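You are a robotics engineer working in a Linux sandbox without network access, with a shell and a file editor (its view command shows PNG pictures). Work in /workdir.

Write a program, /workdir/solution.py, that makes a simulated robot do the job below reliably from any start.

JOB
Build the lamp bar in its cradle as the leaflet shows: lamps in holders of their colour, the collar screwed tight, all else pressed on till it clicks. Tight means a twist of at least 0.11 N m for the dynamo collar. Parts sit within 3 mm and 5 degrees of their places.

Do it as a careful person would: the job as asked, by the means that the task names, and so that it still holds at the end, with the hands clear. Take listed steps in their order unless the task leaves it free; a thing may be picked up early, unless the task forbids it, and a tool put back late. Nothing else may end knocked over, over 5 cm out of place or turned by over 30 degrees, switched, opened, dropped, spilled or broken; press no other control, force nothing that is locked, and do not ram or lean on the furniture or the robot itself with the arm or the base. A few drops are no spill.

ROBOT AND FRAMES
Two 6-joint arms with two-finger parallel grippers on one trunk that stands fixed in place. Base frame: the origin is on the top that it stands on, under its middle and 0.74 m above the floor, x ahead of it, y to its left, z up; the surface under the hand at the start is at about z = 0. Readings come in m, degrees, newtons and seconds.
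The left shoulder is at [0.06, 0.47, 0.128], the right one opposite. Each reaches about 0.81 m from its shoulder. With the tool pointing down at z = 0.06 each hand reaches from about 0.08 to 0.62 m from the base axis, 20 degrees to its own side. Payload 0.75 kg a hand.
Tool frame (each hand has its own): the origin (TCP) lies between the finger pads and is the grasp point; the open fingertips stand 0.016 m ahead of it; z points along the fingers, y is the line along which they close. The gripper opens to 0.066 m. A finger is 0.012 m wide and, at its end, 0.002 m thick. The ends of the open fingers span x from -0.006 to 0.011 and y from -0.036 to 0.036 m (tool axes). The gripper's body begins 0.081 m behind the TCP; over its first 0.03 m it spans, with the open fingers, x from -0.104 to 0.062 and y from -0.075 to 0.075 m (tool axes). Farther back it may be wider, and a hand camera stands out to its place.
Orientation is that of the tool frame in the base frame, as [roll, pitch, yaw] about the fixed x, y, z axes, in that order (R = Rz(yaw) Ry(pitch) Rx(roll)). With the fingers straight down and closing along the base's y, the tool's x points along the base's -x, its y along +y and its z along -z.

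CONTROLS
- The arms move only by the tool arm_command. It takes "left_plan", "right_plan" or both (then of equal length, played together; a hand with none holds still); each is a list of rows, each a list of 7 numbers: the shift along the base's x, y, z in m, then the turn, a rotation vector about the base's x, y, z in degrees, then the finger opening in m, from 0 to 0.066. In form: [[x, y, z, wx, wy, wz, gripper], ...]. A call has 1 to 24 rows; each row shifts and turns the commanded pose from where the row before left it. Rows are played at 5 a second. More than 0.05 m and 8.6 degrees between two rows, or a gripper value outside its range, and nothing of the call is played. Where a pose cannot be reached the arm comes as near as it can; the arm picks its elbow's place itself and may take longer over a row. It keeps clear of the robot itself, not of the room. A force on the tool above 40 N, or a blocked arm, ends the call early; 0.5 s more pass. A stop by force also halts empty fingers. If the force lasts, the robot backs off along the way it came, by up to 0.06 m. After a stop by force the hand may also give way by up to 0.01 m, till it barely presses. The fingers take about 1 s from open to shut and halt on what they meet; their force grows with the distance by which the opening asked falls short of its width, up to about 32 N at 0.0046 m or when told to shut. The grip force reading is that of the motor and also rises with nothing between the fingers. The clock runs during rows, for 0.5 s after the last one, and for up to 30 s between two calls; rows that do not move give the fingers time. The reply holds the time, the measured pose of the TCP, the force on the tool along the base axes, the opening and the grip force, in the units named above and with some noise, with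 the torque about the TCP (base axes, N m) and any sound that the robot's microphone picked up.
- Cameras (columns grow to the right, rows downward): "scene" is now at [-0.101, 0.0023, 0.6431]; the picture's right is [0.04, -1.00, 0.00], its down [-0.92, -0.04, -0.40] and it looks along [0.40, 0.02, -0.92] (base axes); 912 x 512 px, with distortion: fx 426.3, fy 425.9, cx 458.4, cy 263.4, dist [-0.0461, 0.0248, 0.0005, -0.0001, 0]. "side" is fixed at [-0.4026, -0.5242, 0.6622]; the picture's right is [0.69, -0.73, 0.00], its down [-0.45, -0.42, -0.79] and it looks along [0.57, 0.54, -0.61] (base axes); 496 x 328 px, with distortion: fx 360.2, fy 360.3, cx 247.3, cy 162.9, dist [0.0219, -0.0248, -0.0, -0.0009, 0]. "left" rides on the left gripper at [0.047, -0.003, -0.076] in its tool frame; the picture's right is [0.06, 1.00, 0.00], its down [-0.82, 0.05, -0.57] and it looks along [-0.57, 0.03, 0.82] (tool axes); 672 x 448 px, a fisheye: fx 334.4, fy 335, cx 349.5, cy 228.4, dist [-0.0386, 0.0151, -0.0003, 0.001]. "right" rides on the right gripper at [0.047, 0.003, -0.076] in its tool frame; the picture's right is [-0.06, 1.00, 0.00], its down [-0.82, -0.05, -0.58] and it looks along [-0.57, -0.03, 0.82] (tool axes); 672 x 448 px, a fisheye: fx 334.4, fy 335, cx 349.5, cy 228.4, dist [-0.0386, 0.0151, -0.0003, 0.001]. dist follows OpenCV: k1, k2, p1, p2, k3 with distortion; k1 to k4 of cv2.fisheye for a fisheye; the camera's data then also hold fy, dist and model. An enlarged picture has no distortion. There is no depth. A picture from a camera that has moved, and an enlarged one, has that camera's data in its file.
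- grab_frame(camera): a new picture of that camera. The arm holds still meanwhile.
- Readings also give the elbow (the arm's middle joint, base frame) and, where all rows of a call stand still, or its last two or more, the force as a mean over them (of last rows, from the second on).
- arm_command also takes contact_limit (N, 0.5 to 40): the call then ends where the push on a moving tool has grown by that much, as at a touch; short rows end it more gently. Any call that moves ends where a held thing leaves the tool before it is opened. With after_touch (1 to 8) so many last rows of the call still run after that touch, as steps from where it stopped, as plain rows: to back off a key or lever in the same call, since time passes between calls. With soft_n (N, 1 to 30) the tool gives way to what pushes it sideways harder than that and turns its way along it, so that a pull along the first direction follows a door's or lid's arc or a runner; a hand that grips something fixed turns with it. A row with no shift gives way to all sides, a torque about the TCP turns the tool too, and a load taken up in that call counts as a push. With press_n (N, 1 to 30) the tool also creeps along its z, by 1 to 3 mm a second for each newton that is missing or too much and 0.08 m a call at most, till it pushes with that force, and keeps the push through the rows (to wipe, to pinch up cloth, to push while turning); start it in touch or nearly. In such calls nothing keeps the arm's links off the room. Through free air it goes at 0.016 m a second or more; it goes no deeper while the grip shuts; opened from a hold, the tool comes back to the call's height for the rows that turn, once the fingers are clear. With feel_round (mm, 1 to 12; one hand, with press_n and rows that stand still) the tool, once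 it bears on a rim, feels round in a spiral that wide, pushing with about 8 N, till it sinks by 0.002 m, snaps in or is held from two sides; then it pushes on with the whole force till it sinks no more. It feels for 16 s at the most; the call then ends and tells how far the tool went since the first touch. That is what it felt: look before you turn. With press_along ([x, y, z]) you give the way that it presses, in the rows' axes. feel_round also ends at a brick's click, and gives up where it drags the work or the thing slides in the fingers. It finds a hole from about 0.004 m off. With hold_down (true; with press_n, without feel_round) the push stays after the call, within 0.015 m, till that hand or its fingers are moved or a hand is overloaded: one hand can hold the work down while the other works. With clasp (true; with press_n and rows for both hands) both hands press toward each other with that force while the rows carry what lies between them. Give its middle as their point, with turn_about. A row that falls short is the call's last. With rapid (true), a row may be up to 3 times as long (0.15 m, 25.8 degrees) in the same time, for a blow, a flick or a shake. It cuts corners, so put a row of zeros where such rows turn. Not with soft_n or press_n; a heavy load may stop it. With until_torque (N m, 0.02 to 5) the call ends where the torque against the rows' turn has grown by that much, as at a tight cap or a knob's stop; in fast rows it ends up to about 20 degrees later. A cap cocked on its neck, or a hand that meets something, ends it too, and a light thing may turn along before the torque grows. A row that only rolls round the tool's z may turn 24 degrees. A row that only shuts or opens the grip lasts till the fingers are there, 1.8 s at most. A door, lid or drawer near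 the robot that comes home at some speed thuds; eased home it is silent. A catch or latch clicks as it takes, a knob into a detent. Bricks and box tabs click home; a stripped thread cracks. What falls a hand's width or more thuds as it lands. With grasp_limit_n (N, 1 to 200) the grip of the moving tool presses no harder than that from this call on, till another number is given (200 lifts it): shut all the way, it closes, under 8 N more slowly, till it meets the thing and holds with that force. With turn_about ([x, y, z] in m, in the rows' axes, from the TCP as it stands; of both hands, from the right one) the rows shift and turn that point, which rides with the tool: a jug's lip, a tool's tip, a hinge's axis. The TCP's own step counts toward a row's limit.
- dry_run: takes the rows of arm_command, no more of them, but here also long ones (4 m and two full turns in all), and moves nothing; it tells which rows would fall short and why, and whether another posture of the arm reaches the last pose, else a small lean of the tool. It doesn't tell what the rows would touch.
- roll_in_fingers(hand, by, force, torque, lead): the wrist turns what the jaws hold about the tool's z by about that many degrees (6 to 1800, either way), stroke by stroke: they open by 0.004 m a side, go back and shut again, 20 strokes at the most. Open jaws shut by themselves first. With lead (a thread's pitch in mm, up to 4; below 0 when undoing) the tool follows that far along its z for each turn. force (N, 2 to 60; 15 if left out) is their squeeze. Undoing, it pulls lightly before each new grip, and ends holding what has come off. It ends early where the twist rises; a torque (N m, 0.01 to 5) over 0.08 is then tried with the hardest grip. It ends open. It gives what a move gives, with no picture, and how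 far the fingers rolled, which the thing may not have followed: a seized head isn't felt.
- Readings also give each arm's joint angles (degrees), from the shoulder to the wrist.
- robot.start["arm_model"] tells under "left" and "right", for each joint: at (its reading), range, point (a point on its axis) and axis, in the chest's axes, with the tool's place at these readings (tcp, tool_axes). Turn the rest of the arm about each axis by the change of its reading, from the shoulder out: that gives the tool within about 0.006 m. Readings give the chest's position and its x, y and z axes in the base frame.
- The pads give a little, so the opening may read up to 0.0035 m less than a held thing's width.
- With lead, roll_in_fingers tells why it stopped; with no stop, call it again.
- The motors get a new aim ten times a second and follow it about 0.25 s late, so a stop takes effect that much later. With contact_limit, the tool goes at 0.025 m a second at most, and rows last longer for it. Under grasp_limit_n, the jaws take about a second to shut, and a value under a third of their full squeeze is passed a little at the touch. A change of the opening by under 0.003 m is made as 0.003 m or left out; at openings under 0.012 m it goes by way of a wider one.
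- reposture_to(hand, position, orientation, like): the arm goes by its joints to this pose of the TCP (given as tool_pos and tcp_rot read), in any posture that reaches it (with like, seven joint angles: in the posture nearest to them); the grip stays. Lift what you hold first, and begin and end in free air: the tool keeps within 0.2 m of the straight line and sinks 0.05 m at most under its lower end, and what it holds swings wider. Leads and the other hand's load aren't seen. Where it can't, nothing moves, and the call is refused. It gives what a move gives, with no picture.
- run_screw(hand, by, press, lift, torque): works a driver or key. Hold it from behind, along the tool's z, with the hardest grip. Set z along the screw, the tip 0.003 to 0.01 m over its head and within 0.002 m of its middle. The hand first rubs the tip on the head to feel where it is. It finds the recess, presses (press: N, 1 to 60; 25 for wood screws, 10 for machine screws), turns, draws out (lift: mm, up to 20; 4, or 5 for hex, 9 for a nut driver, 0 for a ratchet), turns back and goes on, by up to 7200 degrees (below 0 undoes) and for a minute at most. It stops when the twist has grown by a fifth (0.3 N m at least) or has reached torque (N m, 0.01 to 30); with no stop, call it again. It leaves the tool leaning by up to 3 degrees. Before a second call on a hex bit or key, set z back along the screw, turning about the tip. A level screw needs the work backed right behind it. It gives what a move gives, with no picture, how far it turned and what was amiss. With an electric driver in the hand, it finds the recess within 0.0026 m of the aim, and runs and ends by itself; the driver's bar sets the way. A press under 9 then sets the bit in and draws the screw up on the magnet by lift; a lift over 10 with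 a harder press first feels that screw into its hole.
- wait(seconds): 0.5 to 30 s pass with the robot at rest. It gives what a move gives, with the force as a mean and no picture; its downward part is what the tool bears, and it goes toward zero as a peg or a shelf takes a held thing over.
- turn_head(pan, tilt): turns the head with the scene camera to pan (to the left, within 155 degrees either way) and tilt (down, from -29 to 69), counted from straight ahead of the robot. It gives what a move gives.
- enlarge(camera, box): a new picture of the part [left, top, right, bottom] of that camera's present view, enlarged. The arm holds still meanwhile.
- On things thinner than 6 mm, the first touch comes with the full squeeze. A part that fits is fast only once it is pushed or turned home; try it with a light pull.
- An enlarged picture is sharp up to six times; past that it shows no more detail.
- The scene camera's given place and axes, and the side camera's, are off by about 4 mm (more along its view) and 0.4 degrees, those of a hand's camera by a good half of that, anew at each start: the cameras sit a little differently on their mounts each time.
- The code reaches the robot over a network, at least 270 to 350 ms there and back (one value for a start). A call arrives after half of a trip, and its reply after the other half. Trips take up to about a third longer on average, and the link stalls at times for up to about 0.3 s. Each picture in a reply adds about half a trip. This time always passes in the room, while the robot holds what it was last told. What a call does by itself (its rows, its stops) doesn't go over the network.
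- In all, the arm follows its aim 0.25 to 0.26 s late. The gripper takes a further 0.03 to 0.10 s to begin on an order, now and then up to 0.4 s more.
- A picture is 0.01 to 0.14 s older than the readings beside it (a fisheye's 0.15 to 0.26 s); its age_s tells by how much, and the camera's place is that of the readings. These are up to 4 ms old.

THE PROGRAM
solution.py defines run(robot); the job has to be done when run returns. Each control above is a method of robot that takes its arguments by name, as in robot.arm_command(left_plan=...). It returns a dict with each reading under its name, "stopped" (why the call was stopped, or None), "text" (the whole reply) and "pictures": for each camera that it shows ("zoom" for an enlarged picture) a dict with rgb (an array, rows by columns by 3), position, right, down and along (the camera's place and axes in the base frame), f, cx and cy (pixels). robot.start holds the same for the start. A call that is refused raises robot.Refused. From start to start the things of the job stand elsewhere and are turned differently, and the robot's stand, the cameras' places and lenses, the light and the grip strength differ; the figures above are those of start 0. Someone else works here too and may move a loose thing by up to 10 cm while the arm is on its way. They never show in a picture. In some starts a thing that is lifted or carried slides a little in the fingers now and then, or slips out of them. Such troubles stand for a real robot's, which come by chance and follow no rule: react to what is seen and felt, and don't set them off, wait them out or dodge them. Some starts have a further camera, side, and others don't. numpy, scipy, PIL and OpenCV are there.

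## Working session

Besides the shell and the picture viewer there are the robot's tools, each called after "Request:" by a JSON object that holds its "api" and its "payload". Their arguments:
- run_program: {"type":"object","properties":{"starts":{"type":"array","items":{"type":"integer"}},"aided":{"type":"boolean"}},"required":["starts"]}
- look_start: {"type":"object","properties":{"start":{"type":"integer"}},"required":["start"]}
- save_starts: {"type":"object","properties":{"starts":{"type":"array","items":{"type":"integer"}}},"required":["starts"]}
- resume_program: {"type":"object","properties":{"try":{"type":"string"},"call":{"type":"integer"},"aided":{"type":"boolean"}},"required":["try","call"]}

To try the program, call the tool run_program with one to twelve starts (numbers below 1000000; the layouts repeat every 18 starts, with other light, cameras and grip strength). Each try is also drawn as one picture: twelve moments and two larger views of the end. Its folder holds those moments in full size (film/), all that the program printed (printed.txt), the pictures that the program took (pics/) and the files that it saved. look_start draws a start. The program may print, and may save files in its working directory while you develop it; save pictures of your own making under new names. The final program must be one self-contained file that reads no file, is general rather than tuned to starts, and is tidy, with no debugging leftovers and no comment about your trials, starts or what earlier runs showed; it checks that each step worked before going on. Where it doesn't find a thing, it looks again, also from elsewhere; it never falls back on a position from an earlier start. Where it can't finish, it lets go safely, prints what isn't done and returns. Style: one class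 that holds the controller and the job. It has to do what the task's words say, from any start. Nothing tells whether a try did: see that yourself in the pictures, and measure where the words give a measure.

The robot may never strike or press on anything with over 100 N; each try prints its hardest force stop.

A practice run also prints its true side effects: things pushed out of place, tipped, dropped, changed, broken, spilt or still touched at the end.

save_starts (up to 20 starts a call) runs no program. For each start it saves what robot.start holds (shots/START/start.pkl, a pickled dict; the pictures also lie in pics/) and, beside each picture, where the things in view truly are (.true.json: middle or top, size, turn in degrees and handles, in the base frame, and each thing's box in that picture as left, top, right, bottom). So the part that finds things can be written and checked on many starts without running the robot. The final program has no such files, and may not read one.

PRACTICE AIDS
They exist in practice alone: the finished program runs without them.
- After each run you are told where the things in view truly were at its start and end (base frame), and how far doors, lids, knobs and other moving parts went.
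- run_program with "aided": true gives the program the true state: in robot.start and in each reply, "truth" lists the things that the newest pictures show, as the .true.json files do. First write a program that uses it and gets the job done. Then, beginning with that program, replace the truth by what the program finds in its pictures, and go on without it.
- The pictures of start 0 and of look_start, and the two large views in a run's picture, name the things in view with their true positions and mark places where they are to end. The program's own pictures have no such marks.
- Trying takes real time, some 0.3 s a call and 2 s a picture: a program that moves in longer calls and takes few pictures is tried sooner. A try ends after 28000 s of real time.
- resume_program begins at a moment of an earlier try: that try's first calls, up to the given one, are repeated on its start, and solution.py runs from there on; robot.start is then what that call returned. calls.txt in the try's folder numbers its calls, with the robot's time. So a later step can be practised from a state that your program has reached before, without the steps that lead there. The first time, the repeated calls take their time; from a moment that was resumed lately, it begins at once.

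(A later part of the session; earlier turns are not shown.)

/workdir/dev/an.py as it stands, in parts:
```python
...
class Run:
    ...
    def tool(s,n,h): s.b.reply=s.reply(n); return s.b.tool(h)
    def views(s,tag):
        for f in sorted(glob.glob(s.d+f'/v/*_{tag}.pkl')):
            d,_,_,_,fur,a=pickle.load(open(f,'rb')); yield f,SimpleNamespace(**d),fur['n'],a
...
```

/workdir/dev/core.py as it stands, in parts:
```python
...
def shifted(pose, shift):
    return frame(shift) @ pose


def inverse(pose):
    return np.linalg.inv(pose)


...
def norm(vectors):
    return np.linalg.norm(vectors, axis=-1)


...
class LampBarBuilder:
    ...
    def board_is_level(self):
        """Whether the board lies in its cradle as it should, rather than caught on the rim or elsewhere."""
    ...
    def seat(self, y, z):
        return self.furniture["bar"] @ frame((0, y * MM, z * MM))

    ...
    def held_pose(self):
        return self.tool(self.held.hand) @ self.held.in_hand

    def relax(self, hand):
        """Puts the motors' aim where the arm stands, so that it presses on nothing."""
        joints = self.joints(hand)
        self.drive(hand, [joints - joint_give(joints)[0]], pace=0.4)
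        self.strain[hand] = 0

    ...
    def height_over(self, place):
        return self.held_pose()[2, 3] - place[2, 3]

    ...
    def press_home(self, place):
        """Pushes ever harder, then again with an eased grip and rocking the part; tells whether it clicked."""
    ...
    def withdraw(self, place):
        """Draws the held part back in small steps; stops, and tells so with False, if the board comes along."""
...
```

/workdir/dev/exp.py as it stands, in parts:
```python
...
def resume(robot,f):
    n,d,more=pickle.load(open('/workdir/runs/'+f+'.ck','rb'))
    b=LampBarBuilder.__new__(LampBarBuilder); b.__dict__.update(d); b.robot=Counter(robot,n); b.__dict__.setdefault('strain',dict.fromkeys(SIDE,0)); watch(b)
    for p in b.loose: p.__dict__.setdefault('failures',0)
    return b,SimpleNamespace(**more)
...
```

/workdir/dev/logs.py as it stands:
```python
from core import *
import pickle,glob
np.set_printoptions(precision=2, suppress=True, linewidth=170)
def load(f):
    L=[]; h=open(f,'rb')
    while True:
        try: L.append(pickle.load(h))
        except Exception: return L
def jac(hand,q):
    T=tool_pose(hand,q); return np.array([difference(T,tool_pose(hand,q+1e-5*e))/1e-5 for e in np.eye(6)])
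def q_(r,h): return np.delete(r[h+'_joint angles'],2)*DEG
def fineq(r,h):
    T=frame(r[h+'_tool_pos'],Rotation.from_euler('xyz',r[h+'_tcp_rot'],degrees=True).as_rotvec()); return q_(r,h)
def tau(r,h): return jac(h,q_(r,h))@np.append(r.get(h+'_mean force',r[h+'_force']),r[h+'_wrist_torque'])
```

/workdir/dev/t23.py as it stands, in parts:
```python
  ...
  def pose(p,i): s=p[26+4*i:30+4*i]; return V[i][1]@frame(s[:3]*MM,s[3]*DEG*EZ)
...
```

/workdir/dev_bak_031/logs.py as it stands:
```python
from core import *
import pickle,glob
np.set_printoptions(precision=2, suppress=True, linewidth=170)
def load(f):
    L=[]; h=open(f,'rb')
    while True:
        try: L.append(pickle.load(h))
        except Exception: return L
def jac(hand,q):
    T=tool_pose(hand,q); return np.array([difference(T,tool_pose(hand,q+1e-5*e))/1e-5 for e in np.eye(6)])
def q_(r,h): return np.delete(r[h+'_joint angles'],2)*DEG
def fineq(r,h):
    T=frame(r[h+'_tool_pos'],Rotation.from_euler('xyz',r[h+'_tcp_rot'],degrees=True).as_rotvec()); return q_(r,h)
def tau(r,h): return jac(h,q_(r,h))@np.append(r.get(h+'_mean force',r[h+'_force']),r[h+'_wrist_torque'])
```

```bash
cd /workdir; cat dev/p7_job.py
```

```text
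    # ------------------------------------------------------------ handling a part

    def held_pose(self):
        return self.tool(self.held.hand) @ self.held.in_hand

    def relax(self, hand):
        """Puts the motors' aim where the arm stands, so that it presses on nothing."""
        joints = self.joints(hand)
        self.drive(hand, [joints - joint_give(joints)[0]], pace=0.4)
        self.strain[hand] = 0

    def rise(self, hand, height=HOVER):
        self.line(hand, above(self.tool(hand), height))

    def lower(self, hand, goal, heights, point=np.zeros(3), tolerance=0.9 * MM):
        """Comes down toward a pose, pausing at heights above it till a point of the tool is over its place.

        Tells whether the way was free.
        """
        for height in heights:
            for attempt in range(5):
                stage, push = above(goal, height + 1.5 * MM * (attempt == 0)), self.reply[hand + "_force"][2]
                stopped = self.line(hand, stage, pace=0.4)
                miss = self.miss(hand, stage, point)
                self.trace("lower", height / MM, miss / MM, self.reply[hand + "_force"])
                if stopped or (miss[2] < -2 * MM and self.reply[hand + "_force"][2] > max(push, 2) + 3):
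                    return False
                if norm(miss[:2]) < tolerance * (1 + 0.2 * attempt) and miss[2] > -4 * MM:
                    break
        return True

    def sight(self, hand, part):
        """Where the hand's camera sees a part that is expected below it."""
        thing = PARTS[part.kind]
        spot = middle_of(thing, part.pose)
        view = self.look(hand, spot, 3 * thing.radius + 0.01)
        for other, pose in self.surroundings(without=part):
            hide(view.free, view, other, pose, within=norm(spot - view.pose[:3, 3]) - thing.radius)
        pose, merit = self.refit(view, part.kind, part.pose, 3 * MM, 1500)
        if merit < 1.5:
            other = self.match(view, middle_of(thing, pose), part.kind)[1]
            other, other_merit = self.refit(view, part.kind, other, 2 * MM, 600)
            if other_merit > merit + 0.05:
                pose, merit = other, other_merit
        self.trace("sight", view, part.kind, pose, part.pose, merit)
        if merit < 1.0:
            self.loose.remove(part)
            raise Trouble(f"the {part.kind} is not where it was")
        return pose

    def take(self, part, pick):
        """Takes hold of a part; or, if it lies otherwise than the pick supposes, only notes how it lies."""
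        hand, kind, width = pick.hand, part.kind, self.pinch_width(part.kind, pick.grasp)
        for other in SIDE.keys() - {hand}:
            self.park(other)
        self.opening[hand] = pick.opening
        self.travel(hand, self.posture(hand, above(part.pose @ pick.grasp, HOVER), pick.posture))
        before, part.pose = part.pose, self.sight(hand, part)
        shift = middle_of(PARTS[kind], part.pose) - middle_of(PARTS[kind], before)
        if norm(shift) > 8 * MM or norm(part.pose[:3, 2] - before[:3, 2]) > 8 * DEG:
            return False
        goal = (part.pose if kind in ("blinker", "propeller") else aligned(before, part.pose)) @ pick.grasp
        heights = [0.012, 0.005] if kind == "propeller" else [0.012]
        if not self.lower(hand, goal, heights, tolerance=min(1.5 * MM, (pick.opening - width) / 5)):
            raise Trouble(f"something is in the way of the {kind}")
        self.line(hand, goal, pace=0.25)
        if norm(self.miss(hand, goal)[:2]) > 2.2 * MM > abs(self.miss(hand, goal)[2]):
            self.line(hand, goal, pace=0.25)
        self.trace("down", self.miss(hand, goal) / MM, self.reply[hand + "_force"])
        self.relax(hand)
        shut, tool = self.grip(hand, 0), self.tool(hand)
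        self.trace("shut", shut / MM, self.miss(hand, goal) / MM)
        if abs(shut + 1.2 * MM - width) > 2.5 * MM:
            self.grip(hand, pick.opening)
            raise Trouble(f"the {kind} is not between the fingers as it should be")
        slip = frame((inverse(goal) @ tool)[:3, 3] * [1, 0, 1])
        self.loose.remove(part)
        self.held = SimpleNamespace(hand=hand, kind=kind, in_hand=inverse(goal @ slip) @ part.pose, width=shut,
                                    origin=(part.pose, pick.posture))
        self.heard = ""
        return True

    def check_grip(self):
        held = self.held
        if self.reply[held.hand + "_gripper_width"] < held.width / 2:
            self.held = None
            raise Trouble(f"the {held.kind} slipped out of the fingers")

    def show_pins(self):
        """Turns the held part's pins toward the head's camera and measures how they are turned about its axis."""
        held, eye = self.held, self.wide["scene"].pose[:3, 3]
        spot = self.seat(0, 200)[:3, 3] + [0.02, -0.12 * SIDE[held.hand], 0]
        poses = (frame(spot) @ turned(EZ, bearing(spot - eye)) @ turned(EY, np.arccos(unit(spot - eye)[2]))
                 @ np.array([frame(turn=35 * DEG * way) @ turned(EZ, roll * DEG)
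                             for way in circle(8) for roll in range(0, 360, 30)]))
        postures = self.postures(held.hand, poses @ inverse(held.in_hand)).reshape(-1, 6)
        postures = postures[joint_room(postures) > 5 * DEG]
        postures = postures[self.clearance(held.hand, postures, 0.03, self.surroundings()) > 0.02]
        for posture in sorted(postures, key=lambda joints: norm(joints - self.joints(held.hand)))[:15:5]:
            self.travel(held.hand, posture)
            self.check_grip()
            pose = self.held_pose()
            view = self.look("scene", pose[:3, 3], 0.06)
            roll, match = pin_roll(view, pose)
            self.trace("pins", view, held.kind, pose @ turned(EZ, roll), pose, roll / DEG, match)
            if match > 0.6:
                held.in_hand = held.in_hand @ turned(EZ, roll)
                return
        raise Trouble("the pins are not to be seen")

    def let_go(self):
        """Opens the fingers a little and lifts the hand off the part."""
        hand = self.held.hand
        self.relax(hand)
        self.grip(hand, self.held.width + 0.009)
        self.held = None
        self.rise(hand)

    def put_down(self, rest, posture):
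        """Lays the held part down in a resting pose, and gives the pose in which it is left."""
        hand, tool = self.held.hand, rest @ inverse(self.held.in_hand)
        self.travel(hand, self.posture(hand, above(tool, HOVER), posture))
        self.check_grip()
        self.lower(hand, tool, [0.006], tolerance=3 * MM)
        self.heard = ""
        self.push(rest, [1])
        left = shifted(rest, (self.held_pose() - rest)[:3, 3] * [1, 1, 0])
        self.let_go()
        return left

    # ------------------------------------------------------------ fitting a part

    def locate_seat(self, view, seat, spread):
        """How far off a view shows a seat, going by the board and all that stands on it nearby."""
        bar, view = self.furniture["bar"], self.without_held(view)
        thing = self.built_up([part for part in self.fitted if norm(part.pose[:2, 3] - seat[:2, 3]) < 0.1])

        def sightings(steps):
            return [(view, inverse(view.pose) @ moved(seat, steps) @ inverse(seat) @ bar, thing)]

        steps, _, share = fit_edges(sightings, np.multiply(spread, [MM] * 3 + [DEG] * 3), (8, 6, 4, 3, 2, 2))
        self.trace("seat", view, thing, moved(seat, steps) @ inverse(seat) @ bar, seat, steps / ([MM] * 3 + [DEG] * 3), share)
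        return steps[:3] * (share > 0.2)

    def measure_hold(self, seat):
        """Measures, with the hand's camera and the head's, how the held part sits in the fingers.

        Gives the shift from where the arm's readings put the seat to where it is seen.
        """
        held, thing = self.held, PARTS[self.held.kind]
        tool, pose, width = self.tool(held.hand), self.held_pose(), np.clip(2.5 * thing.radius, 0.07, 0.12)
        close, far = [self.look(camera, middle_of(thing, pose), width, held=True) for camera in (held.hand, "scene")]
        offset = self.locate_seat(self.look(held.hand), seat, [1.2, 1.2, 1.2, 0.5, 0.5, 0.5])
        far.pose = shifted(far.pose, offset - self.locate_seat(far, seat, [0.8, 0.6, 0.2, 0.02, 0.02, 0.2]))
        far.slack = MM * tool[:3, 1]
        found = locate_held([close, far], held.kind, pose, tool)
        held.in_hand = inverse(tool) @ found
        aside = lay_on_edges([far], thing, found, doubts([1.7 * far.slack]), (5, 4, 3, 2))[0]
        self.trace("hold", close, held.kind, found, pose, (aside - found)[:3, 3] / MM)
        self.trace("hold2", far, held.kind, aside, pose, offset)
        return offset - (aside - found)[:3, 3]

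    def bring(self, seat):
        """Holds the part over its seat; gives the pose that it is to have there, by this arm's readings."""
        held = self.held
        for _ in range(3):
            before = held.in_hand
            costs, places, postures = self.fits(held.kind, held.hand, inverse(before), seat, self.surroundings(), -MM)
            best = np.argmin(costs + 0.1 * norm(postures - self.joints(held.hand)))
            self.trace("bring", costs[best], postures[best] / DEG)
            if not np.isfinite(costs[best]):
                break
            hover = above(places[best] @ inverse(before), (STAGES[held.kind][0] + 11) * MM)
            self.travel(held.hand, self.posture(held.hand, hover, postures[best]))
            self.check_grip()
            offset = self.measure_hold(seat)
            change = difference(before, held.in_hand)
            if norm(change[:3]) < 5 * MM and norm(change[3:]) < 6 * DEG:
                return shifted(places[best], offset)
        raise Trouble(f"the {held.kind} cannot be fitted as it is held")

    def bear(self, goal, force):
        """Aims the held part at a pose and pushes it straight down with a force."""
        hand, in_hand = self.held.hand, self.held.in_hand
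        strain = joint_loads(hand, self.joints(hand), in_hand[:3, 3], -force * EZ) / STIFFNESS
        self.line(hand, goal @ inverse(in_hand), pace=0.15, strain=strain)
        self.trace("bear", force, self.held_pose()[2, 3] / MM, difference(goal, self.held_pose()) / ([MM] * 3 + [DEG] * 3),
                   self.reply[hand + "_force"], self.reply[hand + "_gripper_width"] / MM, self.heard)
        self.check_grip()

    def height_over(self, place):
        return self.held_pose()[2, 3] - place[2, 3]

    def clicked(self):
        """Whether more has snapped in than has come undone."""
        return self.heard.count("snap") > self.heard.count("pop")

    def push(self, place, forces):
        """Pushes the held part toward its place with each force till it sinks no more, or till it clicks."""
        for force in forces:
            for _ in range(12):
                height = self.height_over(place)
                if self.clicked() or height < -5 * MM:
                    return
                self.bear(shifted(place, max(height - 4 * MM, -2 * MM) * EZ), force)
                if self.height_over(place) > height - 2 * MM:
                    break

    def enter(self, place):
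        """Lowers the held part, pushing harder only while it sinks; tells whether it has found its way in."""
        held = self.held
        self.lower(held.hand, place @ inverse(held.in_hand), np.array(STAGES[held.kind]) * MM, held.in_hand[:3, 3])
        for force in 1, 4, 8:
            height = self.height_over(place)
            self.push(place, [force])
            if self.clicked() or self.height_over(place) < CATCH[held.kind] * MM:
                return True
            if self.height_over(place) > height - 0.3 * MM:
                break
        self.relax(held.hand)
        return self.height_over(place) < CATCH[held.kind] * MM

    def ease(self):
        """Opens the fingers a little and shuts them again, so that a part wedged in its seat can straighten."""
        self.relax(self.held.hand)
        self.grip(self.held.hand, self.held.width + 0.005)
        self.grip(self.held.hand, 0)
        self.trace("ease", self.reply[self.held.hand + "_gripper_width"] / MM)
        self.check_grip()

    def press_home(self, place):
        """Pushes ever harder, then again with an eased grip and rocking the part; tells whether it clicked."""
        forces = [7, 12, 17, 23, 29, 32]
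        self.push(place, forces if self.held.kind == "propeller" else forces[:3])
        if not self.clicked():
            self.ease()
            place, closing = shifted(self.held_pose(), -2 * MM * EZ), self.tool(self.held.hand)[:3, 1]
            self.push(place, forces)
            for axis, sign in product([EZ, closing, np.cross(EZ, closing)], (1, -1)):
                self.push(moved(place, np.append(np.zeros(3), sign * 3 * DEG * axis)), [31])
        if not self.clicked():
            self.ease()
        return self.clicked()

    def withdraw(self, place):
        """Draws the held part back in small steps; stops, and tells so with False, if the board comes along."""
        hand, thing = self.held.hand, self.built_up(self.fitted)
        points = carry(self.furniture["bar"], np.vstack([solid.rims[:, :3] for solid in thing.solids]))
        points = points[norm(points - place[:3, 3]) < 0.11]
        view = self.without_held(self.look(hand))
        for _ in range(20):
            start = self.held_pose()
            if self.height_over(place) > (STAGES[self.held.kind][0] + 3) * MM:
                break
            self.rise(hand, 5 * MM)
            before, view, step = view, self.without_held(self.look(hand)), (self.held_pose() - start)[:3, 3]
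            self.trace("withdraw", self.height_over(place) / MM, step / MM, followed(before, view, points, step))
            if followed(before, view, points, step) * step[2] > 2.5 * MM:
                return False
        return True

    def pull_out(self, place):
        """Takes the held part out of its seat and tells whether it came; one that holds fast is pressed home."""
        place = shifted(place, (self.held_pose() - place)[:3, 3] * [1, 1, 0])
        for _ in range(2):
            if self.withdraw(place):
                return True
            if self.press_home(place):
                break
        return False

    def fit(self, seat):
        """Sets the held part into its seat till it clicks, or the collar onto its thread."""
        held = self.held
        if held.kind == "dynamo":
            self.show_pins()
        for along, across in SEARCH:
            place, self.heard = self.bring(seat), ""
            sight = unit((place[:3, 3] - self.camera_now(held.hand).pose[:3, 3]) * [1, 1, 0])
            trial = shifted(place, (along * sight + across * np.cross(EZ, sight)) * MM)
            self.trace("try", along, across, sight)
            if (self.enter(trial) and (held.kind == "collar" or self.press_home(trial))) or not self.pull_out(trial):
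                self.trace("seated", difference(place, self.held_pose()) / ([MM] * 3 + [DEG] * 3), self.heard)
                return
            self.rise(held.hand, 0.008)
            self.check_grip()
            if not self.board_is_level():
                raise Trouble("the board has come up in its cradle")
        raise Trouble(f"the {held.kind} does not go into its seat")

    def roll_collar(self, hand, seat, by):
        """Takes the collar afresh from above and rolls it; tells how many degrees, and whether it got tight."""
        over = self.posture(hand, leaning(seat[:3, 3] + 0.075 * EZ, 0, 0, 0), self.PARKED)
        self.opening[hand] = 0.056
        self.travel(hand, np.append(over[:5], -SIDE[hand] * np.sign(by) * 150 * DEG))
        goal = leaning(seat[:3, 3] + 0.046 * EZ, bearing(self.tool(hand)[:3, 0]), 0, 0)
        self.lower(hand, goal, [0.016, 0], tolerance=1.5 * MM)
        self.relax(hand)
        reply = self.call("roll_in_fingers", hand=hand, by=by, force=15, torque=COLLAR_TORQUE,
                          lead=COLLAR_PITCH * int(np.sign(by)))
        self.trace("rolled", reply["fingers rolled"], reply["stopped"], self.tool(hand)[:3, 3] / MM, self.heard)
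        self.aim[hand] = self.joints(hand) - joint_give(self.joints(hand))[0]
        self.opening[hand], tool = FULLY_OPEN, self.tool(hand)
        self.line(hand, shifted(tool, seat[:3, 3] + 0.075 * EZ - tool[:3, 3]))
        return reply["fingers rolled"], "twist" in str(reply["stopped"])

    def screw_tight(self, hand, seat):
        """Screws the collar down till it holds the torque at once; if that comes too soon, it is backed off."""
        total = 0
        for _ in range(14):
            rolled, tight = self.roll_collar(hand, seat, 1440)
            total += rolled
            if tight and rolled < 30:
                self.park(hand)
                if total > 0.75 * COLLAR_THREAD or self.look_in_seat("collar", seat)[0][2, 3] < seat[2, 3] + 3 * MM:
                    return
                total = max(total + self.roll_collar(hand, seat, -400)[0], 0)
        raise Trouble("the collar does not get tight")

    # ------------------------------------------------------------ the job

    def set_aside(self):
        """Puts the held part down on a free spot, as nearly at rest as its hold allows."""
        held, things = self.held, self.surroundings()
        pick = SimpleNamespace(cost=0, hand=held.hand, grasp=inverse(held.in_hand))
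        spots = self.free_spots(held.hand, things)
        for tilt in np.array([0] * (held.kind in STANDING) + [90, 65, 115, 40, 20]) * DEG:
            options = self.put_downs(held.kind, pick, spots, tilt, things)
            if options:
                best = min(options, key=lambda option: option.cost + self.restlessness * self.chance.random())
                return self.put_down(best.rest, best.rest_posture)
        rest = leaning(spots[0], bearing(SHOULDER[held.hand] - spots[0]), 0, 0) @ held.in_hand
        return self.put_down(shifted(rest, -carry(rest, PARTS[held.kind].hull)[:, 2].min() * EZ), self.PARKED)

    def recover(self):
        """Gets back to empty hands and parked arms."""
        for hand in SIDE:
            if self.tool(hand)[2, 3] < 0.13:
                with suppress(Trouble):
                    self.relax(hand)
                    self.rise(hand)
        for attempt in range(5):
            with suppress(Trouble):
                if self.held:
                    self.check_grip()
                    if attempt == 2:
                        self.put_down(*self.held.origin)
                    else:
                        self.set_aside()
        for hand in SIDE:
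            try:
                self.park(hand)
            except Trouble:
                with suppress(Trouble):
                    self.rise(hand, 0.12)
                self.follow(hand, [self.PARKED])

    def start_over(self, kind, seat, trouble):
        """After a trouble: empties the hands and looks at everything again, also into the seat."""
        print(f"{kind}: {trouble}")
        self.restlessness += 0.3
        self.recover()
        if self.held:
            raise Trouble(f"the {kind} cannot be put down")
        self.map_workplace()
        if not self.board_is_level():
            raise Trouble("the board has come out of its place in the cradle")
        pose, merit = self.look_in_seat(kind, seat)
        self.loose = [part for part in self.loose if norm(part.pose[:2, 3] - seat[:2, 3]) > 6 * MM]
        if merit > 1.25:
            self.loose.append(Part(kind, pose, merit, shows=0))
        self.survey()

    def handle(self, part, pick, seat):
        """Carries out a plan; tells whether it ended with the part fitted."""
        self.trace("==", part.kind, part.pose[:3, 3] / MM, pick.hand, pick.cost, "lean", round(np.arccos(np.clip(-pick.grasp[2, 2], -1, 1)) / DEG),
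                   "cam", ["side", "top"][int(pick.grasp[2, 0] > 0)], round((pick.opening - self.pinch_width(part.kind, pick.grasp)) / MM),
                   "endwise" * int(abs(pick.grasp[2, 1]) > 0.7), pick.rest is not None and pick.rest[:3, 3] / MM)
        part.failures += 1
        if not self.take(part, pick):
            part.failures -= 0.7
            return False
        if norm(part.pose[:2, 3] - seat[:2, 3]) > 4 * MM or self.pull_out(aligned(part.pose, seat)):
            self.rise(pick.hand)
            self.check_grip()
            if pick.rest is not None:
                self.loose.append(Part(part.kind, self.put_down(pick.rest, pick.rest_posture)))
                return False
            self.fit(seat)
        self.fitted.append(Part(part.kind, seat))
        self.let_go()
        return True

    def install(self, kind, seat):
        """Fits a part of a kind in a seat, beginning anew when something goes wrong."""
        self.restlessness = 0
        for _ in range(16):
            if not self.loose_parts(kind):
                self.search(kind)
            try:
                part, pick = self.choose(kind, seat)
                if self.handle(part, pick, seat):
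                    break
            except (Trouble, ValueError) as trouble:
                self.start_over(kind, seat, trouble)
        else:
            raise Trouble(f"the {kind} could not be fitted")
        if kind == "collar":
            self.screw_tight(pick.hand, seat)

    def clear_the_way(self):
        """Moves parts away from the bar that would be hard to take once the earlier ones stand on it."""
        bar, seats = self.furniture["bar"], {kind: self.seat(y, z) for step in STEPS for kind, y, z in step}
        for part in sorted(self.loose, key=lambda part: norm(part.pose[:3, 3] - bar[:3, 3])):
            if part not in self.loose or part.kind == "dynamo" or abs((inverse(bar) @ part.pose)[0, 3]) > 0.12:
                continue
            later = self.fixtures() + [(LEAFLET, self.leaflet)] + self.yet_to_come(part.kind)
            picks = self.picks(part.kind, part.pose, later, to_fit=False)
            overhung = part.kind == "cap" and norm(part.pose[:2, 3] - bar[:2, 3]) < PARTS["propeller"].radius + 0.03
            if overhung or len(picks) < 6 or picks[0].cost > 2.2:
                try:
                    pick = self.plan_move(part.kind, part.pose, seats[part.kind], self.surroundings(without=part))
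                    if pick:
                        self.handle(part, pick, seats[part.kind])
                except Trouble as trouble:
                    self.start_over(part.kind, seats[part.kind], trouble)

    def prepare(self):
        """Gets the arms out of the way, finds everything and calibrates the arms."""
        for hand in SIDE:
            self.follow(hand, [self.PARKED])
        for pan, tilt in (0, 63), (0, 54), (20, 63), (-20, 63):
            if not self.furniture:
                self.call("turn_head", pan=pan, tilt=tilt)
                with suppress(Trouble):
                    self.map_workplace()
        if not self.furniture:
            raise Trouble("the bar is not to be seen")
        self.survey()
        for hand in SIDE:
            self.calibrate_arm(hand)
        self.clear_the_way()

    def build(self):
        todo = [place for step in STEPS for place in step]
        try:
            self.prepare()
            while todo:
                self.install(todo[0][0], self.seat(*todo[0][1:]))
                todo.pop(0)
        except Trouble as trouble:
            print(f"Stopping: {trouble}")
        if self.furniture:
            self.recover()
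        print("Not done: " + ", ".join(kind for kind, _, _ in todo) if todo else "The lamp bar is built.")

    def trace(self, *args):
        pass


def run(robot):
    LampBarBuilder(robot).build()
```

```bash
cd /workdir; ls runs/035_start1 | head -50; grep CHECK runs/035_start1/trace.txt; tail -60 runs/035_start1/trace.txt | cut -c1-170
```

```text
calls.txt
film
film.png
log.pkl
pics
printed.txt
s00.ck
s01.ck
s02.ck
s03.ck
s04.ck
s05.ck
s06.ck
s07.ck
s08.ck
solution.py
t0.png
t1.png
t2.png
trace.txt
v
CHECKPOINT s00 61
CHECKPOINT s01 88
CHECKPOINT s02 145
CHECKPOINT s03 183
CHECKPOINT s04 210
CHECKPOINT s05 235
CHECKPOINT s06 260
CHECKPOINT s07 306
CHECKPOINT s08 348
  834 shut 12.6 [-0.2 -0.5  0.9]
  840 lower 6.0 [-2.7 -1.1 -0.3] [-1.3 -2.3  1.7]
  842 bear 1 9.421 [ 1.6  0.3 -1.4 -0.  -0.   0.1] [-0.5 -1.1  2.1] 12.6 
  843 bear 1 6.006 [1.1 1.2 0.6 0.2 0.  0.2] [ 1.4 -0.8  9.8] 12.6 
  844 bear 1 6.119 [ 1.2  0.9  1.1  0.1 -0.   0.3] [0.5 0.8 7.8] 12.6 
  848 == green lamp [ 162.6 -107.1    7. ] right 1.39 lean 60 cam side 16  False
  #60 sight right green lamp [-1.2  1.1 -0.4  0.   0.  -2.3] 1.77
  859 lower 12.0 [-0.   0.4  1.4] [-1.1  1.3  1.2]
  861 down [-1.3  1.2  1. ] [ 0.2 -1.4  1.1]
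  863 shut 12.8 [-1.4  1.2  1.2]
  865 bring 0.451 [ 50.4  11.9 139.  -40.1 -32.7  18.3]
  #61 seat [-0.07  0.22  1.04  0.28 -0.62  0.26] 0.49
  #62 seat [-0.06 -0.3   0.08 -0.   -0.    0.21] 0.48
  #63 hold right green lamp [-1.1  0.2 -0.6 -0.6  0.9 -0. ] [-0.3   0.08 -0.  ]
  873 try 0 0 [ 0.3  1.  -0. ]
  878 lower 14.0 [0.2 0.2 0.8] [0.3 1.1 2.2]
  880 bear 1 40.789 [-0.6 -1.3 -0.8 -0.1  0.2 -0. ] [0.  0.8 2.9] 12.8 
  881 bear 1 39.214 [-0.5  0.3  2.4  0.3 -0.2  0.1] [-2.8 -3.3  4. ] 12.8 
  882 bear 4 36.841 [-0.5  0.2  1.6  0.  -0.2  0.4] [-2.9 -3.6  4.4] 12.8 
  883 bear 4 35.715 [-0.1  0.6  2.9  0.4 -0.2  0.3] [-1.5 -5.4  8.6] 12.8 
  885 bear 7 34.412 [-0.1  0.5  2.7  0.6 -0.3 -0.1] [-1.1 -1.8 11.6] 12.8 
  886 bear 12 30.167 [-1.  -0.1 -0.2  0.1 -0.2  0.3] [-3.5 -2.9 14.4] 12.8  snap
  886 seated [-1.  -0.1 -0.7  0.1 -0.2  0.3] [ 0.3  1.  -0. ]
CHECKPOINT s08 348
  cpu 128
  890 == red lamp [260.  278.2   6.9] left 2.481 lean 45 cam top 16  False
  #65 sight left red lamp [ 0.8  0.8  0.5 -0.  -0.   0.8] 1.65
  906 lower 12.0 [ 1.4  0.9 -0.4] [1.  0.5 2.6]
  908 lower 12.0 [ 1.5 -0.5  1.8] [-1.3  0.3  1.1]
  910 down [-1.2  1.6 -0.9] [ 1.4 -1.5  2. ]
  912 shut 12.6 [-2.4  1.1 -1.6]
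  914 bring 0.712 [  80.7   42.9   69.7  -46.    47.1 -100.5]
  #66 seat [ 0.15 -0.33 -0.32 -0.35  0.01 -0.18] 0.15
  #67 seat [0. 0. 0. 0. 0. 0.] 0.0
  #68 hold left red lamp [ 1.8 -0.7 -4.5  3.   5.7  0. ] [-0.01 -0.02 -0.  ]
  924 bring 0.487 [ 82.3  42.2  74.  -57.8  45.9 -89.3]
  #70 seat [ 0.16 -0.09 -0.02  0.   -0.1  -0.  ] 0.25
  #71 seat [-0.01 -0.   -0.   -0.    0.    0.  ] 0.19
  #72 hold left red lamp [-0.3  0.1  0.2 -0.1  0.1  0. ] [-0.01 -0.01 -0.  ]
  931 try 0 0 [ 0.8 -0.5 -0. ]
  936 lower 14.0 [ 1.1 -1.2 -0. ] [-1.1  2.1  1.5]
  937 lower 14.0 [ 1.   1.4 -1.4] [-2.1  7.8  1.2]
  938 lower 14.0 [-0.4 -0.8  1.6] [-0.5 -4.4  0.5]
  940 bear 1 36.975 [-0.3 -0.3 -1.2 -0.4  0.1 -0.1] [-0.7  2.1  1.5] 12.8 
  941 bear 1 36.163 [ 0.1 -0.1  3.2 -0.3  0.1 -0.1] [-2.9  9.8  5.3] 12.8 
  942 bear 7 32.408 [ 0.  -0.4  0.2 -0.1 -0.4  0.2] [-0.7  4.6  7.9] 12.8 
  944 bear 7 31.854 [ 0.1 -0.3  3.4 -0.1 -0.4 -0.3] [-0.5  3.2 11.3] 12.8 
  945 bear 12 31.298 [ 0.2 -0.3  3.4 -0.2 -0.   0.3] [-2.2  6.6 14.5] 12.8 
  947 bear 17 30.302 [ 0.  -0.5  2.5 -0.4 -0.1  0.3] [-0.9 -4.  21.2] 12.8 
  948 bear 23 29.067 [-0.2 -0.4  1.3 -0.2 -0.1 -0.2] [-0.1 -4.  24.8] 12.8 
  950 bear 29 26.184 [-0.5  0.3 -1.6  0.   0.3 -0.1] [-0.7  5.4 26.2] 12.9 
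  951 bear 29 26.199 [-0.5  0.6 -1.6  0.1  0.4  0.1] [ 0.2  4.7 25.8] 12.8 
  954 board [10.   9.4 13.   8.8 14.3]
red lamp: the board has come up in its cradle
  977 lower 6.0 [0.9 0.6 0.1] [-0.4 -1.4  0.9]
  978 bear 1 8.827 [-1.7 -0.6 -1.5  0.4  0.1 -0.5] [-0.2 -0.7  1.7] 12.6 
  980 bear 1 8.292 [-1.2 -1.   3.3 -0.4 -0.4 -0.1] [-1.4  5.6 13.7] 12.6 
  991 board [0.  1.  2.1 2.4 1. ]
Stopping: the board has come out of its place in the cradle
Not done: red lamp, lens, lens, lens, lens, lens, lens, propeller, cap
```

```bash
cd /workdir; cat dev/an.py | head -60; sed -n 378,392p runs/035_start1/calls.txt | cut -c1-200
```

```text
from exp import *
from logs import load
import glob
NAMES={'lens':'lamp lens','collar':'dynamo collar','blinker':'blinker block'}
MID={'dynamo':26.75,'collar':21.5,'blinker':8.6,'lens':17,'propeller':8}
def centre(kind,pose): return (pose@[0,0,MID.get(kind,4)*MM,1])[:3]
class Run:
    def __init__(s,d):
        s.d='/workdir/runs/'+d; s.L={e[0]:e for e in load(s.d+'/log.pkl')}
        ck=sorted(glob.glob(s.d+'/s*.ck')); s.state=pickle.load(open(ck[-1],'rb'))[1]; s.bar=s.state['furniture']['bar']
        s.b=LampBarBuilder.__new__(LampBarBuilder); s.b.__dict__.update(s.state)
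        seen=[t['centre'] for e in s.L.values() for t in e[3].get('truth',[]) if t['name']=='dynamo' and t['tilt']<2 and abs(t['centre'][2]-.06)<.0006]
        s.tb=frame(np.mean(seen,0)*[1,1,0]) if seen else s.bar
        s.g=s.bar@inverse(s.tb)
    def truth(s,n,kind,near):
        T=[t for t in s.L[n][3]['truth'] if t['name']==NAMES.get(kind,kind)]
        if not T: return None,None
        P=carry(s.g,np.array([t['centre'] for t in T])); i=norm(P-near).argmin()
        return (P[i],T[i]) if norm(P[i]-near)<0.03 else (None,None)
    def reply(s,n):
        while 'left_tool_pos' not in s.L[n][3]: n-=1
        return s.L[n][3]
    def tool(s,n,h): s.b.reply=s.reply(n); return s.b.tool(h)
    def views(s,tag):
        for f in sorted(glob.glob(s.d+f'/v/*_{tag}.pkl')):
            d,_,_,_,fur,a=pickle.load(open(f,'rb')); yield f,SimpleNamespace(**d),fur['n'],a
if __name__=='__main__':
  for d in sys.argv[2:]:
    R=Run(d); print(d,'bar',six(R.tb,R.bar))
    for f,v,n,a in R.views(sys.argv[1]):
        k,pose,prior=a[:3]; p,t=R.truth(n,k,centre(k,pose))
        if p is None or k=='propeller': continue
        A=v.pose[:3,:3]; s=unit(p-v.pose[:3,3]); y=R.tool(n,v.camera)[:3,1] if v.camera in SIDE else EY; A=np.array([s,y,np.cross(s,y)])
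        print(f[-13:-4].split('/')[-1],v.camera[0],f'{k:11s}','err(sight,y,x)',(A@(centre(k,pose)-p)*1000).round(1),'prior',(A@(centre(k,prior)-p)*1000).round(1),'tilt %.0f %d'%(np.arccos(pose[2,2])/DEG,t['tilt']),'view %d'%(np.arccos(-s@pose[:3,2])/DEG),np.round(a[3],2))
378 944.0 s arm_command
379 945.4 s arm_command
380 946.9 s arm_command
381 948.4 s arm_command
382 949.6 s arm_command
383 950.8 s arm_command
384 952.7 s arm_command
385 954.1 s arm_command
386 954.6 s enlarge
387 955.4 s enlarge
388 959.1 s arm_command
389 960.6 s arm_command
390 967.3 s arm_command
391 971.5 s arm_command
392 973.2 s reposture_to
```

```bash
cd /workdir; cat dev/p4_control.py
```

```text
# ---------------------------------------------------------------- the controller and the job

# Where a hand looks from to calibrate its arm: a place beside the bar (for the left hand), then in degrees
# the heading that it leans toward (counted from its shoulder's), how far it leans, and its roll.
CALIBRATION_POSES = [(0.0, 0.14, 0.15, 0, 10, 0), (0.0, -0.06, 0.11, 0, 40, 0), (0.02, 0.08, 0.11, 70, 40, 20),
                     (0.06, 0.04, 0.12, 30, 20, 150), (0.07, 0.14, 0.11, -70, 40, -10),
                     (0.06, 0.18, 0.20, -20, 35, -150), (0.08, 0.15, 0.12, 140, 20, -70)]
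# Where the left hand looks from in search of a part; the right one does so from across.
LOOKOUTS = [(0.2, 0.1), (0.3, 0.33), (0.08, 0.2), (0.4, 0.1), (0.45, 0.4), (-0.03, 0.17)]
HOVER = 0.035
# The collar: the torque asked (N m), its thread's pitch (mm) and its thread's length (degrees).
COLLAR_TORQUE, COLLAR_PITCH, COLLAR_THREAD = 0.19, 2, 1080


class Trouble(Exception):
    """A step did not work out."""


@dataclass(eq=False)
class Part:
    """A part as last seen: how well it was recognised, how well its colours show, and how often it gave trouble."""
    kind: str
    pose: np.ndarray
    merit: float = 1.5
    shows: float = 0.6
    failures: int = 0


class LampBarBuilder:
    PARKED = np.array([5, -15, 95, 0, 90, 0]) * DEG
    # Expected errors of an arm: its joints' zeros, its foot's pose and its camera's pose on the hand.
    ARM_SPREAD = np.array([2 * DEG] * 6 + [6 * MM, 6 * MM, 3 * MM] + [0.5 * DEG] * 3
                          + [2.2 * MM, 2.2 * MM, 3.5 * MM] + [0.25 * DEG] * 3)

    def __init__(self, robot):
        self.robot, self.reply = robot, robot.start
        self.wide = {name: make_view(robot.start["pictures"][name]) for name in ("scene", *SIDE)}
        self.mount = {hand: inverse(self.read_pose(hand)) @ self.wide[hand].read for hand in SIDE}
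        self.aim = {hand: self.joints(hand) - joint_give(self.joints(hand))[0] for hand in SIDE}
        self.opening, self.strain = dict.fromkeys(SIDE, FULLY_OPEN), dict.fromkeys(SIDE, 0)
        self.errors = {hand: np.zeros(18) for hand in SIDE}
        self.fixes = {hand: [] for hand in SIDE}
        self.scene_error, self.table_hue = np.eye(4), {}
        self.furniture, self.leaflet = {}, None
        self.loose, self.fitted, self.held, self.heard = [], [], None, ""
        self.chance, self.restlessness = np.random.default_rng(0), 0

    # ------------------------------------------------------------ moving

    def call(self, control, **arguments):
        try:
            reply = getattr(self.robot, control)(**arguments)
        except self.robot.Refused as refusal:
            raise Trouble(f"{control} was refused: {refusal}") from refusal
        self.heard += reply["text"].partition("heard:")[2].split("\n")[0]
        if "left_tool_pos" in reply:
            self.reply = reply
        return reply

    def joints(self, hand):
        return np.delete(self.reply[hand + "_joint angles"], 2) * DEG

    def read_pose(self, hand):
        turn = Rotation.from_euler("xyz", self.reply[hand + "_tcp_rot"], degrees=True)
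        return frame(self.reply[hand + "_tool_pos"], turn.as_rotvec())

    @staticmethod
    def foot(hand, errors):
        return frame(SHOULDER[hand]) @ nudge(errors[6:12]) @ frame(-SHOULDER[hand])

    def true_pose(self, hand, joints, errors=None):
        """Where the tool truly is at these joint readings."""
        errors = self.errors[hand] if errors is None else errors
        return self.foot(hand, errors) @ tool_pose(hand, joints + errors[:6])

    def postures(self, hand, tool):
        """The joint readings (... x 2 x 6) at which the tool truly has these poses."""
        return solve_arm(hand, inverse(self.foot(hand, self.errors[hand])) @ tool) - self.errors[hand][:6]

    def posture(self, hand, tool, like=None):
        """Of the postures for a tool pose, the one nearest to the given or the present one."""
        like = self.joints(hand) if like is None else like
        options = self.postures(hand, tool)
        if np.isnan(options).any():
            raise Trouble("a pose is out of reach")
        options = like + (options - like + np.pi) % (2 * np.pi) - np.pi
        return options[np.argmin(norm(options - like))]

    def tool(self, hand):
        """Where the tool truly is now."""
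        joints = self.joints(hand)
        return self.true_pose(hand, joints) @ inverse(tool_pose(hand, joints)) @ self.read_pose(hand)

    def play(self, hand, rows):
        rows = np.reshape(rows, (-1, 6))
        plan = np.column_stack([rows[:, :3], rows[:, 3:] / DEG, np.full(len(rows), self.opening[hand])]).tolist()
        for first in range(0, len(plan), 24):
            if self.call("arm_command", **{hand + "_plan": plan[first:first + 24]})["stopped"]:
                break
        return self.reply["stopped"]

    def drive(self, hand, aims, pace=1.0):
        """Takes the motors' aim through joint angles; rows cannot lead through a straight wrist, so that is skipped."""
        aims = [self.aim[hand], *aims]
        fine = np.vstack([np.linspace(a, b, 40, endpoint=False) for a, b in zip(aims, aims[1:])] + aims[-1:])
        self.aim[hand] = aims[-1]
        bent = np.union1d(np.flatnonzero(abs(fine[:, 4]) > 7 * DEG), [0, len(fine) - 1])
        start = 0
        for before, after in zip(bent, bent[1:]):
            if fine[before, 4] * fine[after, 4] < 0:
                if self.glide(hand, fine[start:before + 1], pace):
                    return self.reply["stopped"]
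                start = after if self.reposture(hand, fine[after]) else before
                if self.reply["stopped"]:
                    return self.reply["stopped"]
        return self.glide(hand, fine[start:], pace)

    def reposture(self, hand, joints):
        """Has the arm go to a posture by its joints; tells whether it agreed to."""
        pose, like = tool_pose(hand, joints), np.insert(joints / DEG, 2, 0).tolist()
        angles = Rotation.from_matrix(pose[:3, :3]).as_euler("xyz", degrees=True).tolist()
        with suppress(Trouble):
            self.call("reposture_to", hand=hand, position=pose[:3, 3].tolist(), orientation=angles, like=like)
            return True
        return False

    def glide(self, hand, path, pace):
        """Plays a dense path of joint angles in rows that use the given share of what a row may do."""
        path = np.vstack([path[0], path])
        poses = tool_pose(hand, path)
        steps = difference(poses[:-1], poses[1:])
        effort = np.max([norm(steps[:, :3]) / 0.042, norm(steps[:, 3:]) / (7.8 * DEG),
                         abs(np.diff(path, axis=0)).max(1) / (10 * DEG)], 0) + 1e-9
        effort = np.append(0, np.cumsum(effort))
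        marks = np.linspace(0, effort[-1], int(effort[-1] / pace) + 2)
        poses = tool_pose(hand, np.stack([np.interp(marks, effort, column) for column in path.T], -1))
        return self.play(hand, np.vstack([difference(poses[:-1], poses[1:]), np.zeros((int(2 * pace), 6))]))

    def follow(self, hand, postures, pace=1.0, strain=0):
        """Moves through postures, leading each joint by its sag, its friction and at the end a strain.

        Without strain the arm is taken to be free, so its place at the end tells anew where the aim lies.
        """
        before = self.joints(hand)
        sag, stick = joint_give(before)
        lead, aims = np.clip(self.aim[hand] - self.strain[hand] - (before - sag), -stick, stick), []
        for joints, share in zip(postures, np.arange(1, len(postures) + 1) / len(postures)):
            sag, stick = joint_give(joints)
            lead = np.clip(lead + 6 * (joints - before), -stick, stick)
            aims.append(joints - sag + lead + share * strain + (1 - share) * self.strain[hand])
            before = joints
        stopped, self.strain[hand] = self.drive(hand, aims, pace), strain
        if stopped or not np.any(strain):
            off = self.joints(hand) - postures[-1]
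            self.aim[hand] = self.aim[hand] - strain + off - 0.4 * np.clip(off, -0.25 * DEG, 0.25 * DEG)
            self.strain[hand] = 0
        return stopped

    def line(self, hand, goal, pace=0.6, strain=0):
        """Moves the tool straight to a pose."""
        start, joints = self.tool(hand), self.joints(hand)
        step, postures = difference(start, goal), [self.posture(hand, start)]
        count = int(max(norm(step[:3]) / 0.015, norm(step[3:]) / (8 * DEG))) + 1
        for share in np.arange(1, count + 1) / count:
            postures.append(self.posture(hand, moved(start, share * step), postures[-1]))
        return self.follow(hand, np.array(postures[1:]) + joints - postures[0], pace, strain)

    def miss(self, hand, goal, point=np.zeros(3)):
        """From where a point of the tool is to where it should be."""
        return (carry(goal, point[None]) - carry(self.tool(hand), point[None]))[0]

    def grip(self, hand, opening):
        self.opening[hand] = float(np.clip(opening, 0, FULLY_OPEN))
        self.play(hand, np.zeros(6))
        return self.reply[hand + "_gripper_width"]

    # ------------------------------------------------------------ keeping clear

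    def surroundings(self, without=None):
        """Everything that stands about, as (shape, pose)."""
        return (self.fixtures() + [(LEAFLET, self.leaflet)]
                + [(PARTS[part.kind], part.pose) for part in self.loose + self.fitted if part is not without]
                + self.robot_body())

    def gaps(self, points, things):
        """How far points are from the table, its ends and the things, up to a few centimetres."""
        inside = carry(inverse(self.furniture["bar"]), points)
        gaps = np.min([points[..., 2], TABLE[0, 0] - inside[..., 0], TABLE[0, 1] + 0.01 - abs(inside[..., 1])], 0)
        for thing, pose in things:
            corners = carry(pose, thing.hull)
            low, high = corners.min(0) - 0.03, corners.max(0) + 0.03
            near = (points[..., 2] < high[2]) & (points[..., 0] > low[0]) & (points[..., 0] < high[0])
            near &= (points[..., 1] > low[1]) & (points[..., 1] < high[1])
            if near.any():
                gaps[near] = np.minimum(gaps[near], thing.gap((points[near] - pose[:3, 3]) @ pose[:3, :3]))
        return gaps

    def clearance(self, hand, postures, opening, things, load=None):
        """For each posture, the least room that the arm has to spare; its bulkier parts need more."""
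        points = hand_points(round(opening, 3))
        needs = 9 * MM * ramp(-points[:, 2], 0, 0.08)
        if load is not None:
            points, needs = np.vstack([points, load]), np.append(needs, np.zeros(len(load)))
        elbow, wrist, tool = arm_links(hand, postures + self.errors[hand][:6])
        forearm = elbow[:, None] + (wrist - elbow)[:, None] * np.linspace(0, 1, 8)[:, None]
        gaps = self.gaps(np.concatenate([carry(self.foot(hand, self.errors[hand]) @ tool, points), forearm], 1), things)
        return (gaps - np.append(needs, np.full(8, 0.028))).min(1)

    def route(self, hand, start, goal, opening, load=None):
        """Postures that lead from one to another with room to spare, or else barely clear; or None."""
        def raised(joints, rise):
            tool, postures = self.true_pose(hand, joints), [joints]
            for height in np.arange(0.02, rise + MM, 0.02):
                postures.append(self.posture(hand, shifted(tool, height * EZ), postures[-1]))
            return postures

        things, tightest, best = self.surroundings(), -3 * MM, None
        ends = self.clearance(hand, np.array([start, goal]), opening, things, load)
        detours = [([], [0.5]), ([1, 2], [0.5]), (range(6), [0.5]), ([1, 2], [0, 1]), (range(1, 6), [0, 1])]
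        for (homeward, shares), rise in product(detours, [0, 0.04, 0.08, 0.14, 0.2]):
            try:
                up, down = raised(start, rise), raised(goal, rise)[::-1]
            except Trouble:
                continue
            between = up[-1] + np.outer(shares, down[0] - up[-1])
            corners = up + list(np.where(np.isin(range(6), homeward), self.PARKED, between)) + down
            path = np.vstack([np.linspace(a, b, int(abs(b - a).max() / (3 * DEG)) + 1, endpoint=False)
                              for a, b in zip(corners, corners[1:])] + [goal])
            if joint_room(path).min() < min(0, joint_room(start)):
                continue
            away = norm(self.true_pose(hand, path)[:, None, :3, 3] - self.true_pose(hand, path[[0, -1]])[:, :3, 3])
            wanted = np.minimum(0.02, (ends - 2 * MM + 0.2 * away).min(1))
            room = self.clearance(hand, path, opening, things, load)
            if (room > wanted).all():
                return corners[1:]
            spare = (room - np.minimum(wanted, wanted / 4)).min()
            if spare > tightest:
                tightest, best = spare, corners[1:]
        return best

    def travel(self, hand, goal):
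        """Takes an arm to a posture by a clear way."""
        held = self.held
        load = carry(held.in_hand, PARTS[held.kind].cloud) if held and held.hand == hand else None
        width = max(self.opening[hand], self.reply[hand + "_gripper_width"])
        for _ in range(4):
            path = self.route(hand, self.joints(hand), goal, width, load)
            if path is None:
                raise Trouble("no clear way for the arm")
            if self.follow(hand, path):
                raise Trouble(self.reply["stopped"])
            off = difference(self.true_pose(hand, goal), self.tool(hand))
            if norm(off[:3]) < 0.015 and norm(off[3:]) < 4 * DEG and abs(self.joints(hand) - goal).max() < 25 * DEG:
                return
        raise Trouble("the arm does not get there")

    def park(self, hand):
        if abs(self.joints(hand) - self.PARKED).max() > 4 * DEG:
            self.travel(hand, self.PARKED)
```

```bash
cd /workdir; cat > solution.py <<'EOF'
import sys
sys.path.insert(0, '/workdir/dev')
from an import *


def run(robot):
    call=383
    R=Run('035_start1'); b,m=resume(robot,'035_start1/s08'); b.__class__=Dev; b.robot.n=call
    f,v,n,a=list(R.views('hold'))[-1]; h='left'
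    b.reply=robot.start
    b.held=SimpleNamespace(hand=h,kind='red lamp',in_hand=inverse(R.tool(n,h))@a[1],width=0.0126,origin=None)
    b.reply=robot.start
    b.aim[h]=R.L[call][5][0][h]; b.strain[h]=R.L[call][5][1][h]; b.aim['right']=R.L[call][5][0]['right']; b.opening[h]=0
    b.loose=[p for p in b.loose if norm(p.pose[:2,3]-[.260,.278])>.01]
    todo=[place for step in STEPS for place in step]; seat=b.seat(*todo[8][1:]); print(todo[8])
    place=shifted(b.held_pose(),(seat-b.held_pose())[2,3]*EZ)
    b.heard=''
    print('height',b.height_over(place))
    b.relax(h)
    print('withdraw',b.withdraw(place))
    print(b.board_is_level())
    print('press',b.press_home(place))
    print(b.board_is_level())
EOF
cd dev; python - <<'EOF'
import sys; sys.path.insert(0,'.')
from an import *
R=Run('035_start1')
for n in range(378,386): print(n,R.L[n][1],R.L[n][3].get('left_tool_pos'),R.L[n][3].get('left_force'))
EOF
```

```text
378 arm_command [0.262, -0.1148, 0.0488] [-0.5, 3.2, 11.3]
379 arm_command [0.262, -0.115, 0.0483] [-2.2, 6.6, 14.5]
380 arm_command [0.2619, -0.1151, 0.0473] [-0.9, -4.0, 21.2]
381 arm_command [0.2618, -0.115, 0.0461] [-0.1, -4.0, 24.8]
382 arm_command [0.2615, -0.1144, 0.0434] [-0.7, 5.4, 26.2]
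383 arm_command [0.2614, -0.1142, 0.0434] [0.2, 4.7, 25.8]
384 arm_command [0.2619, -0.1146, 0.0435] [-1.5, 3.0, -0.2]
385 arm_command [0.262, -0.1144, 0.0696] [0.5, 0.0, -4.3]
```

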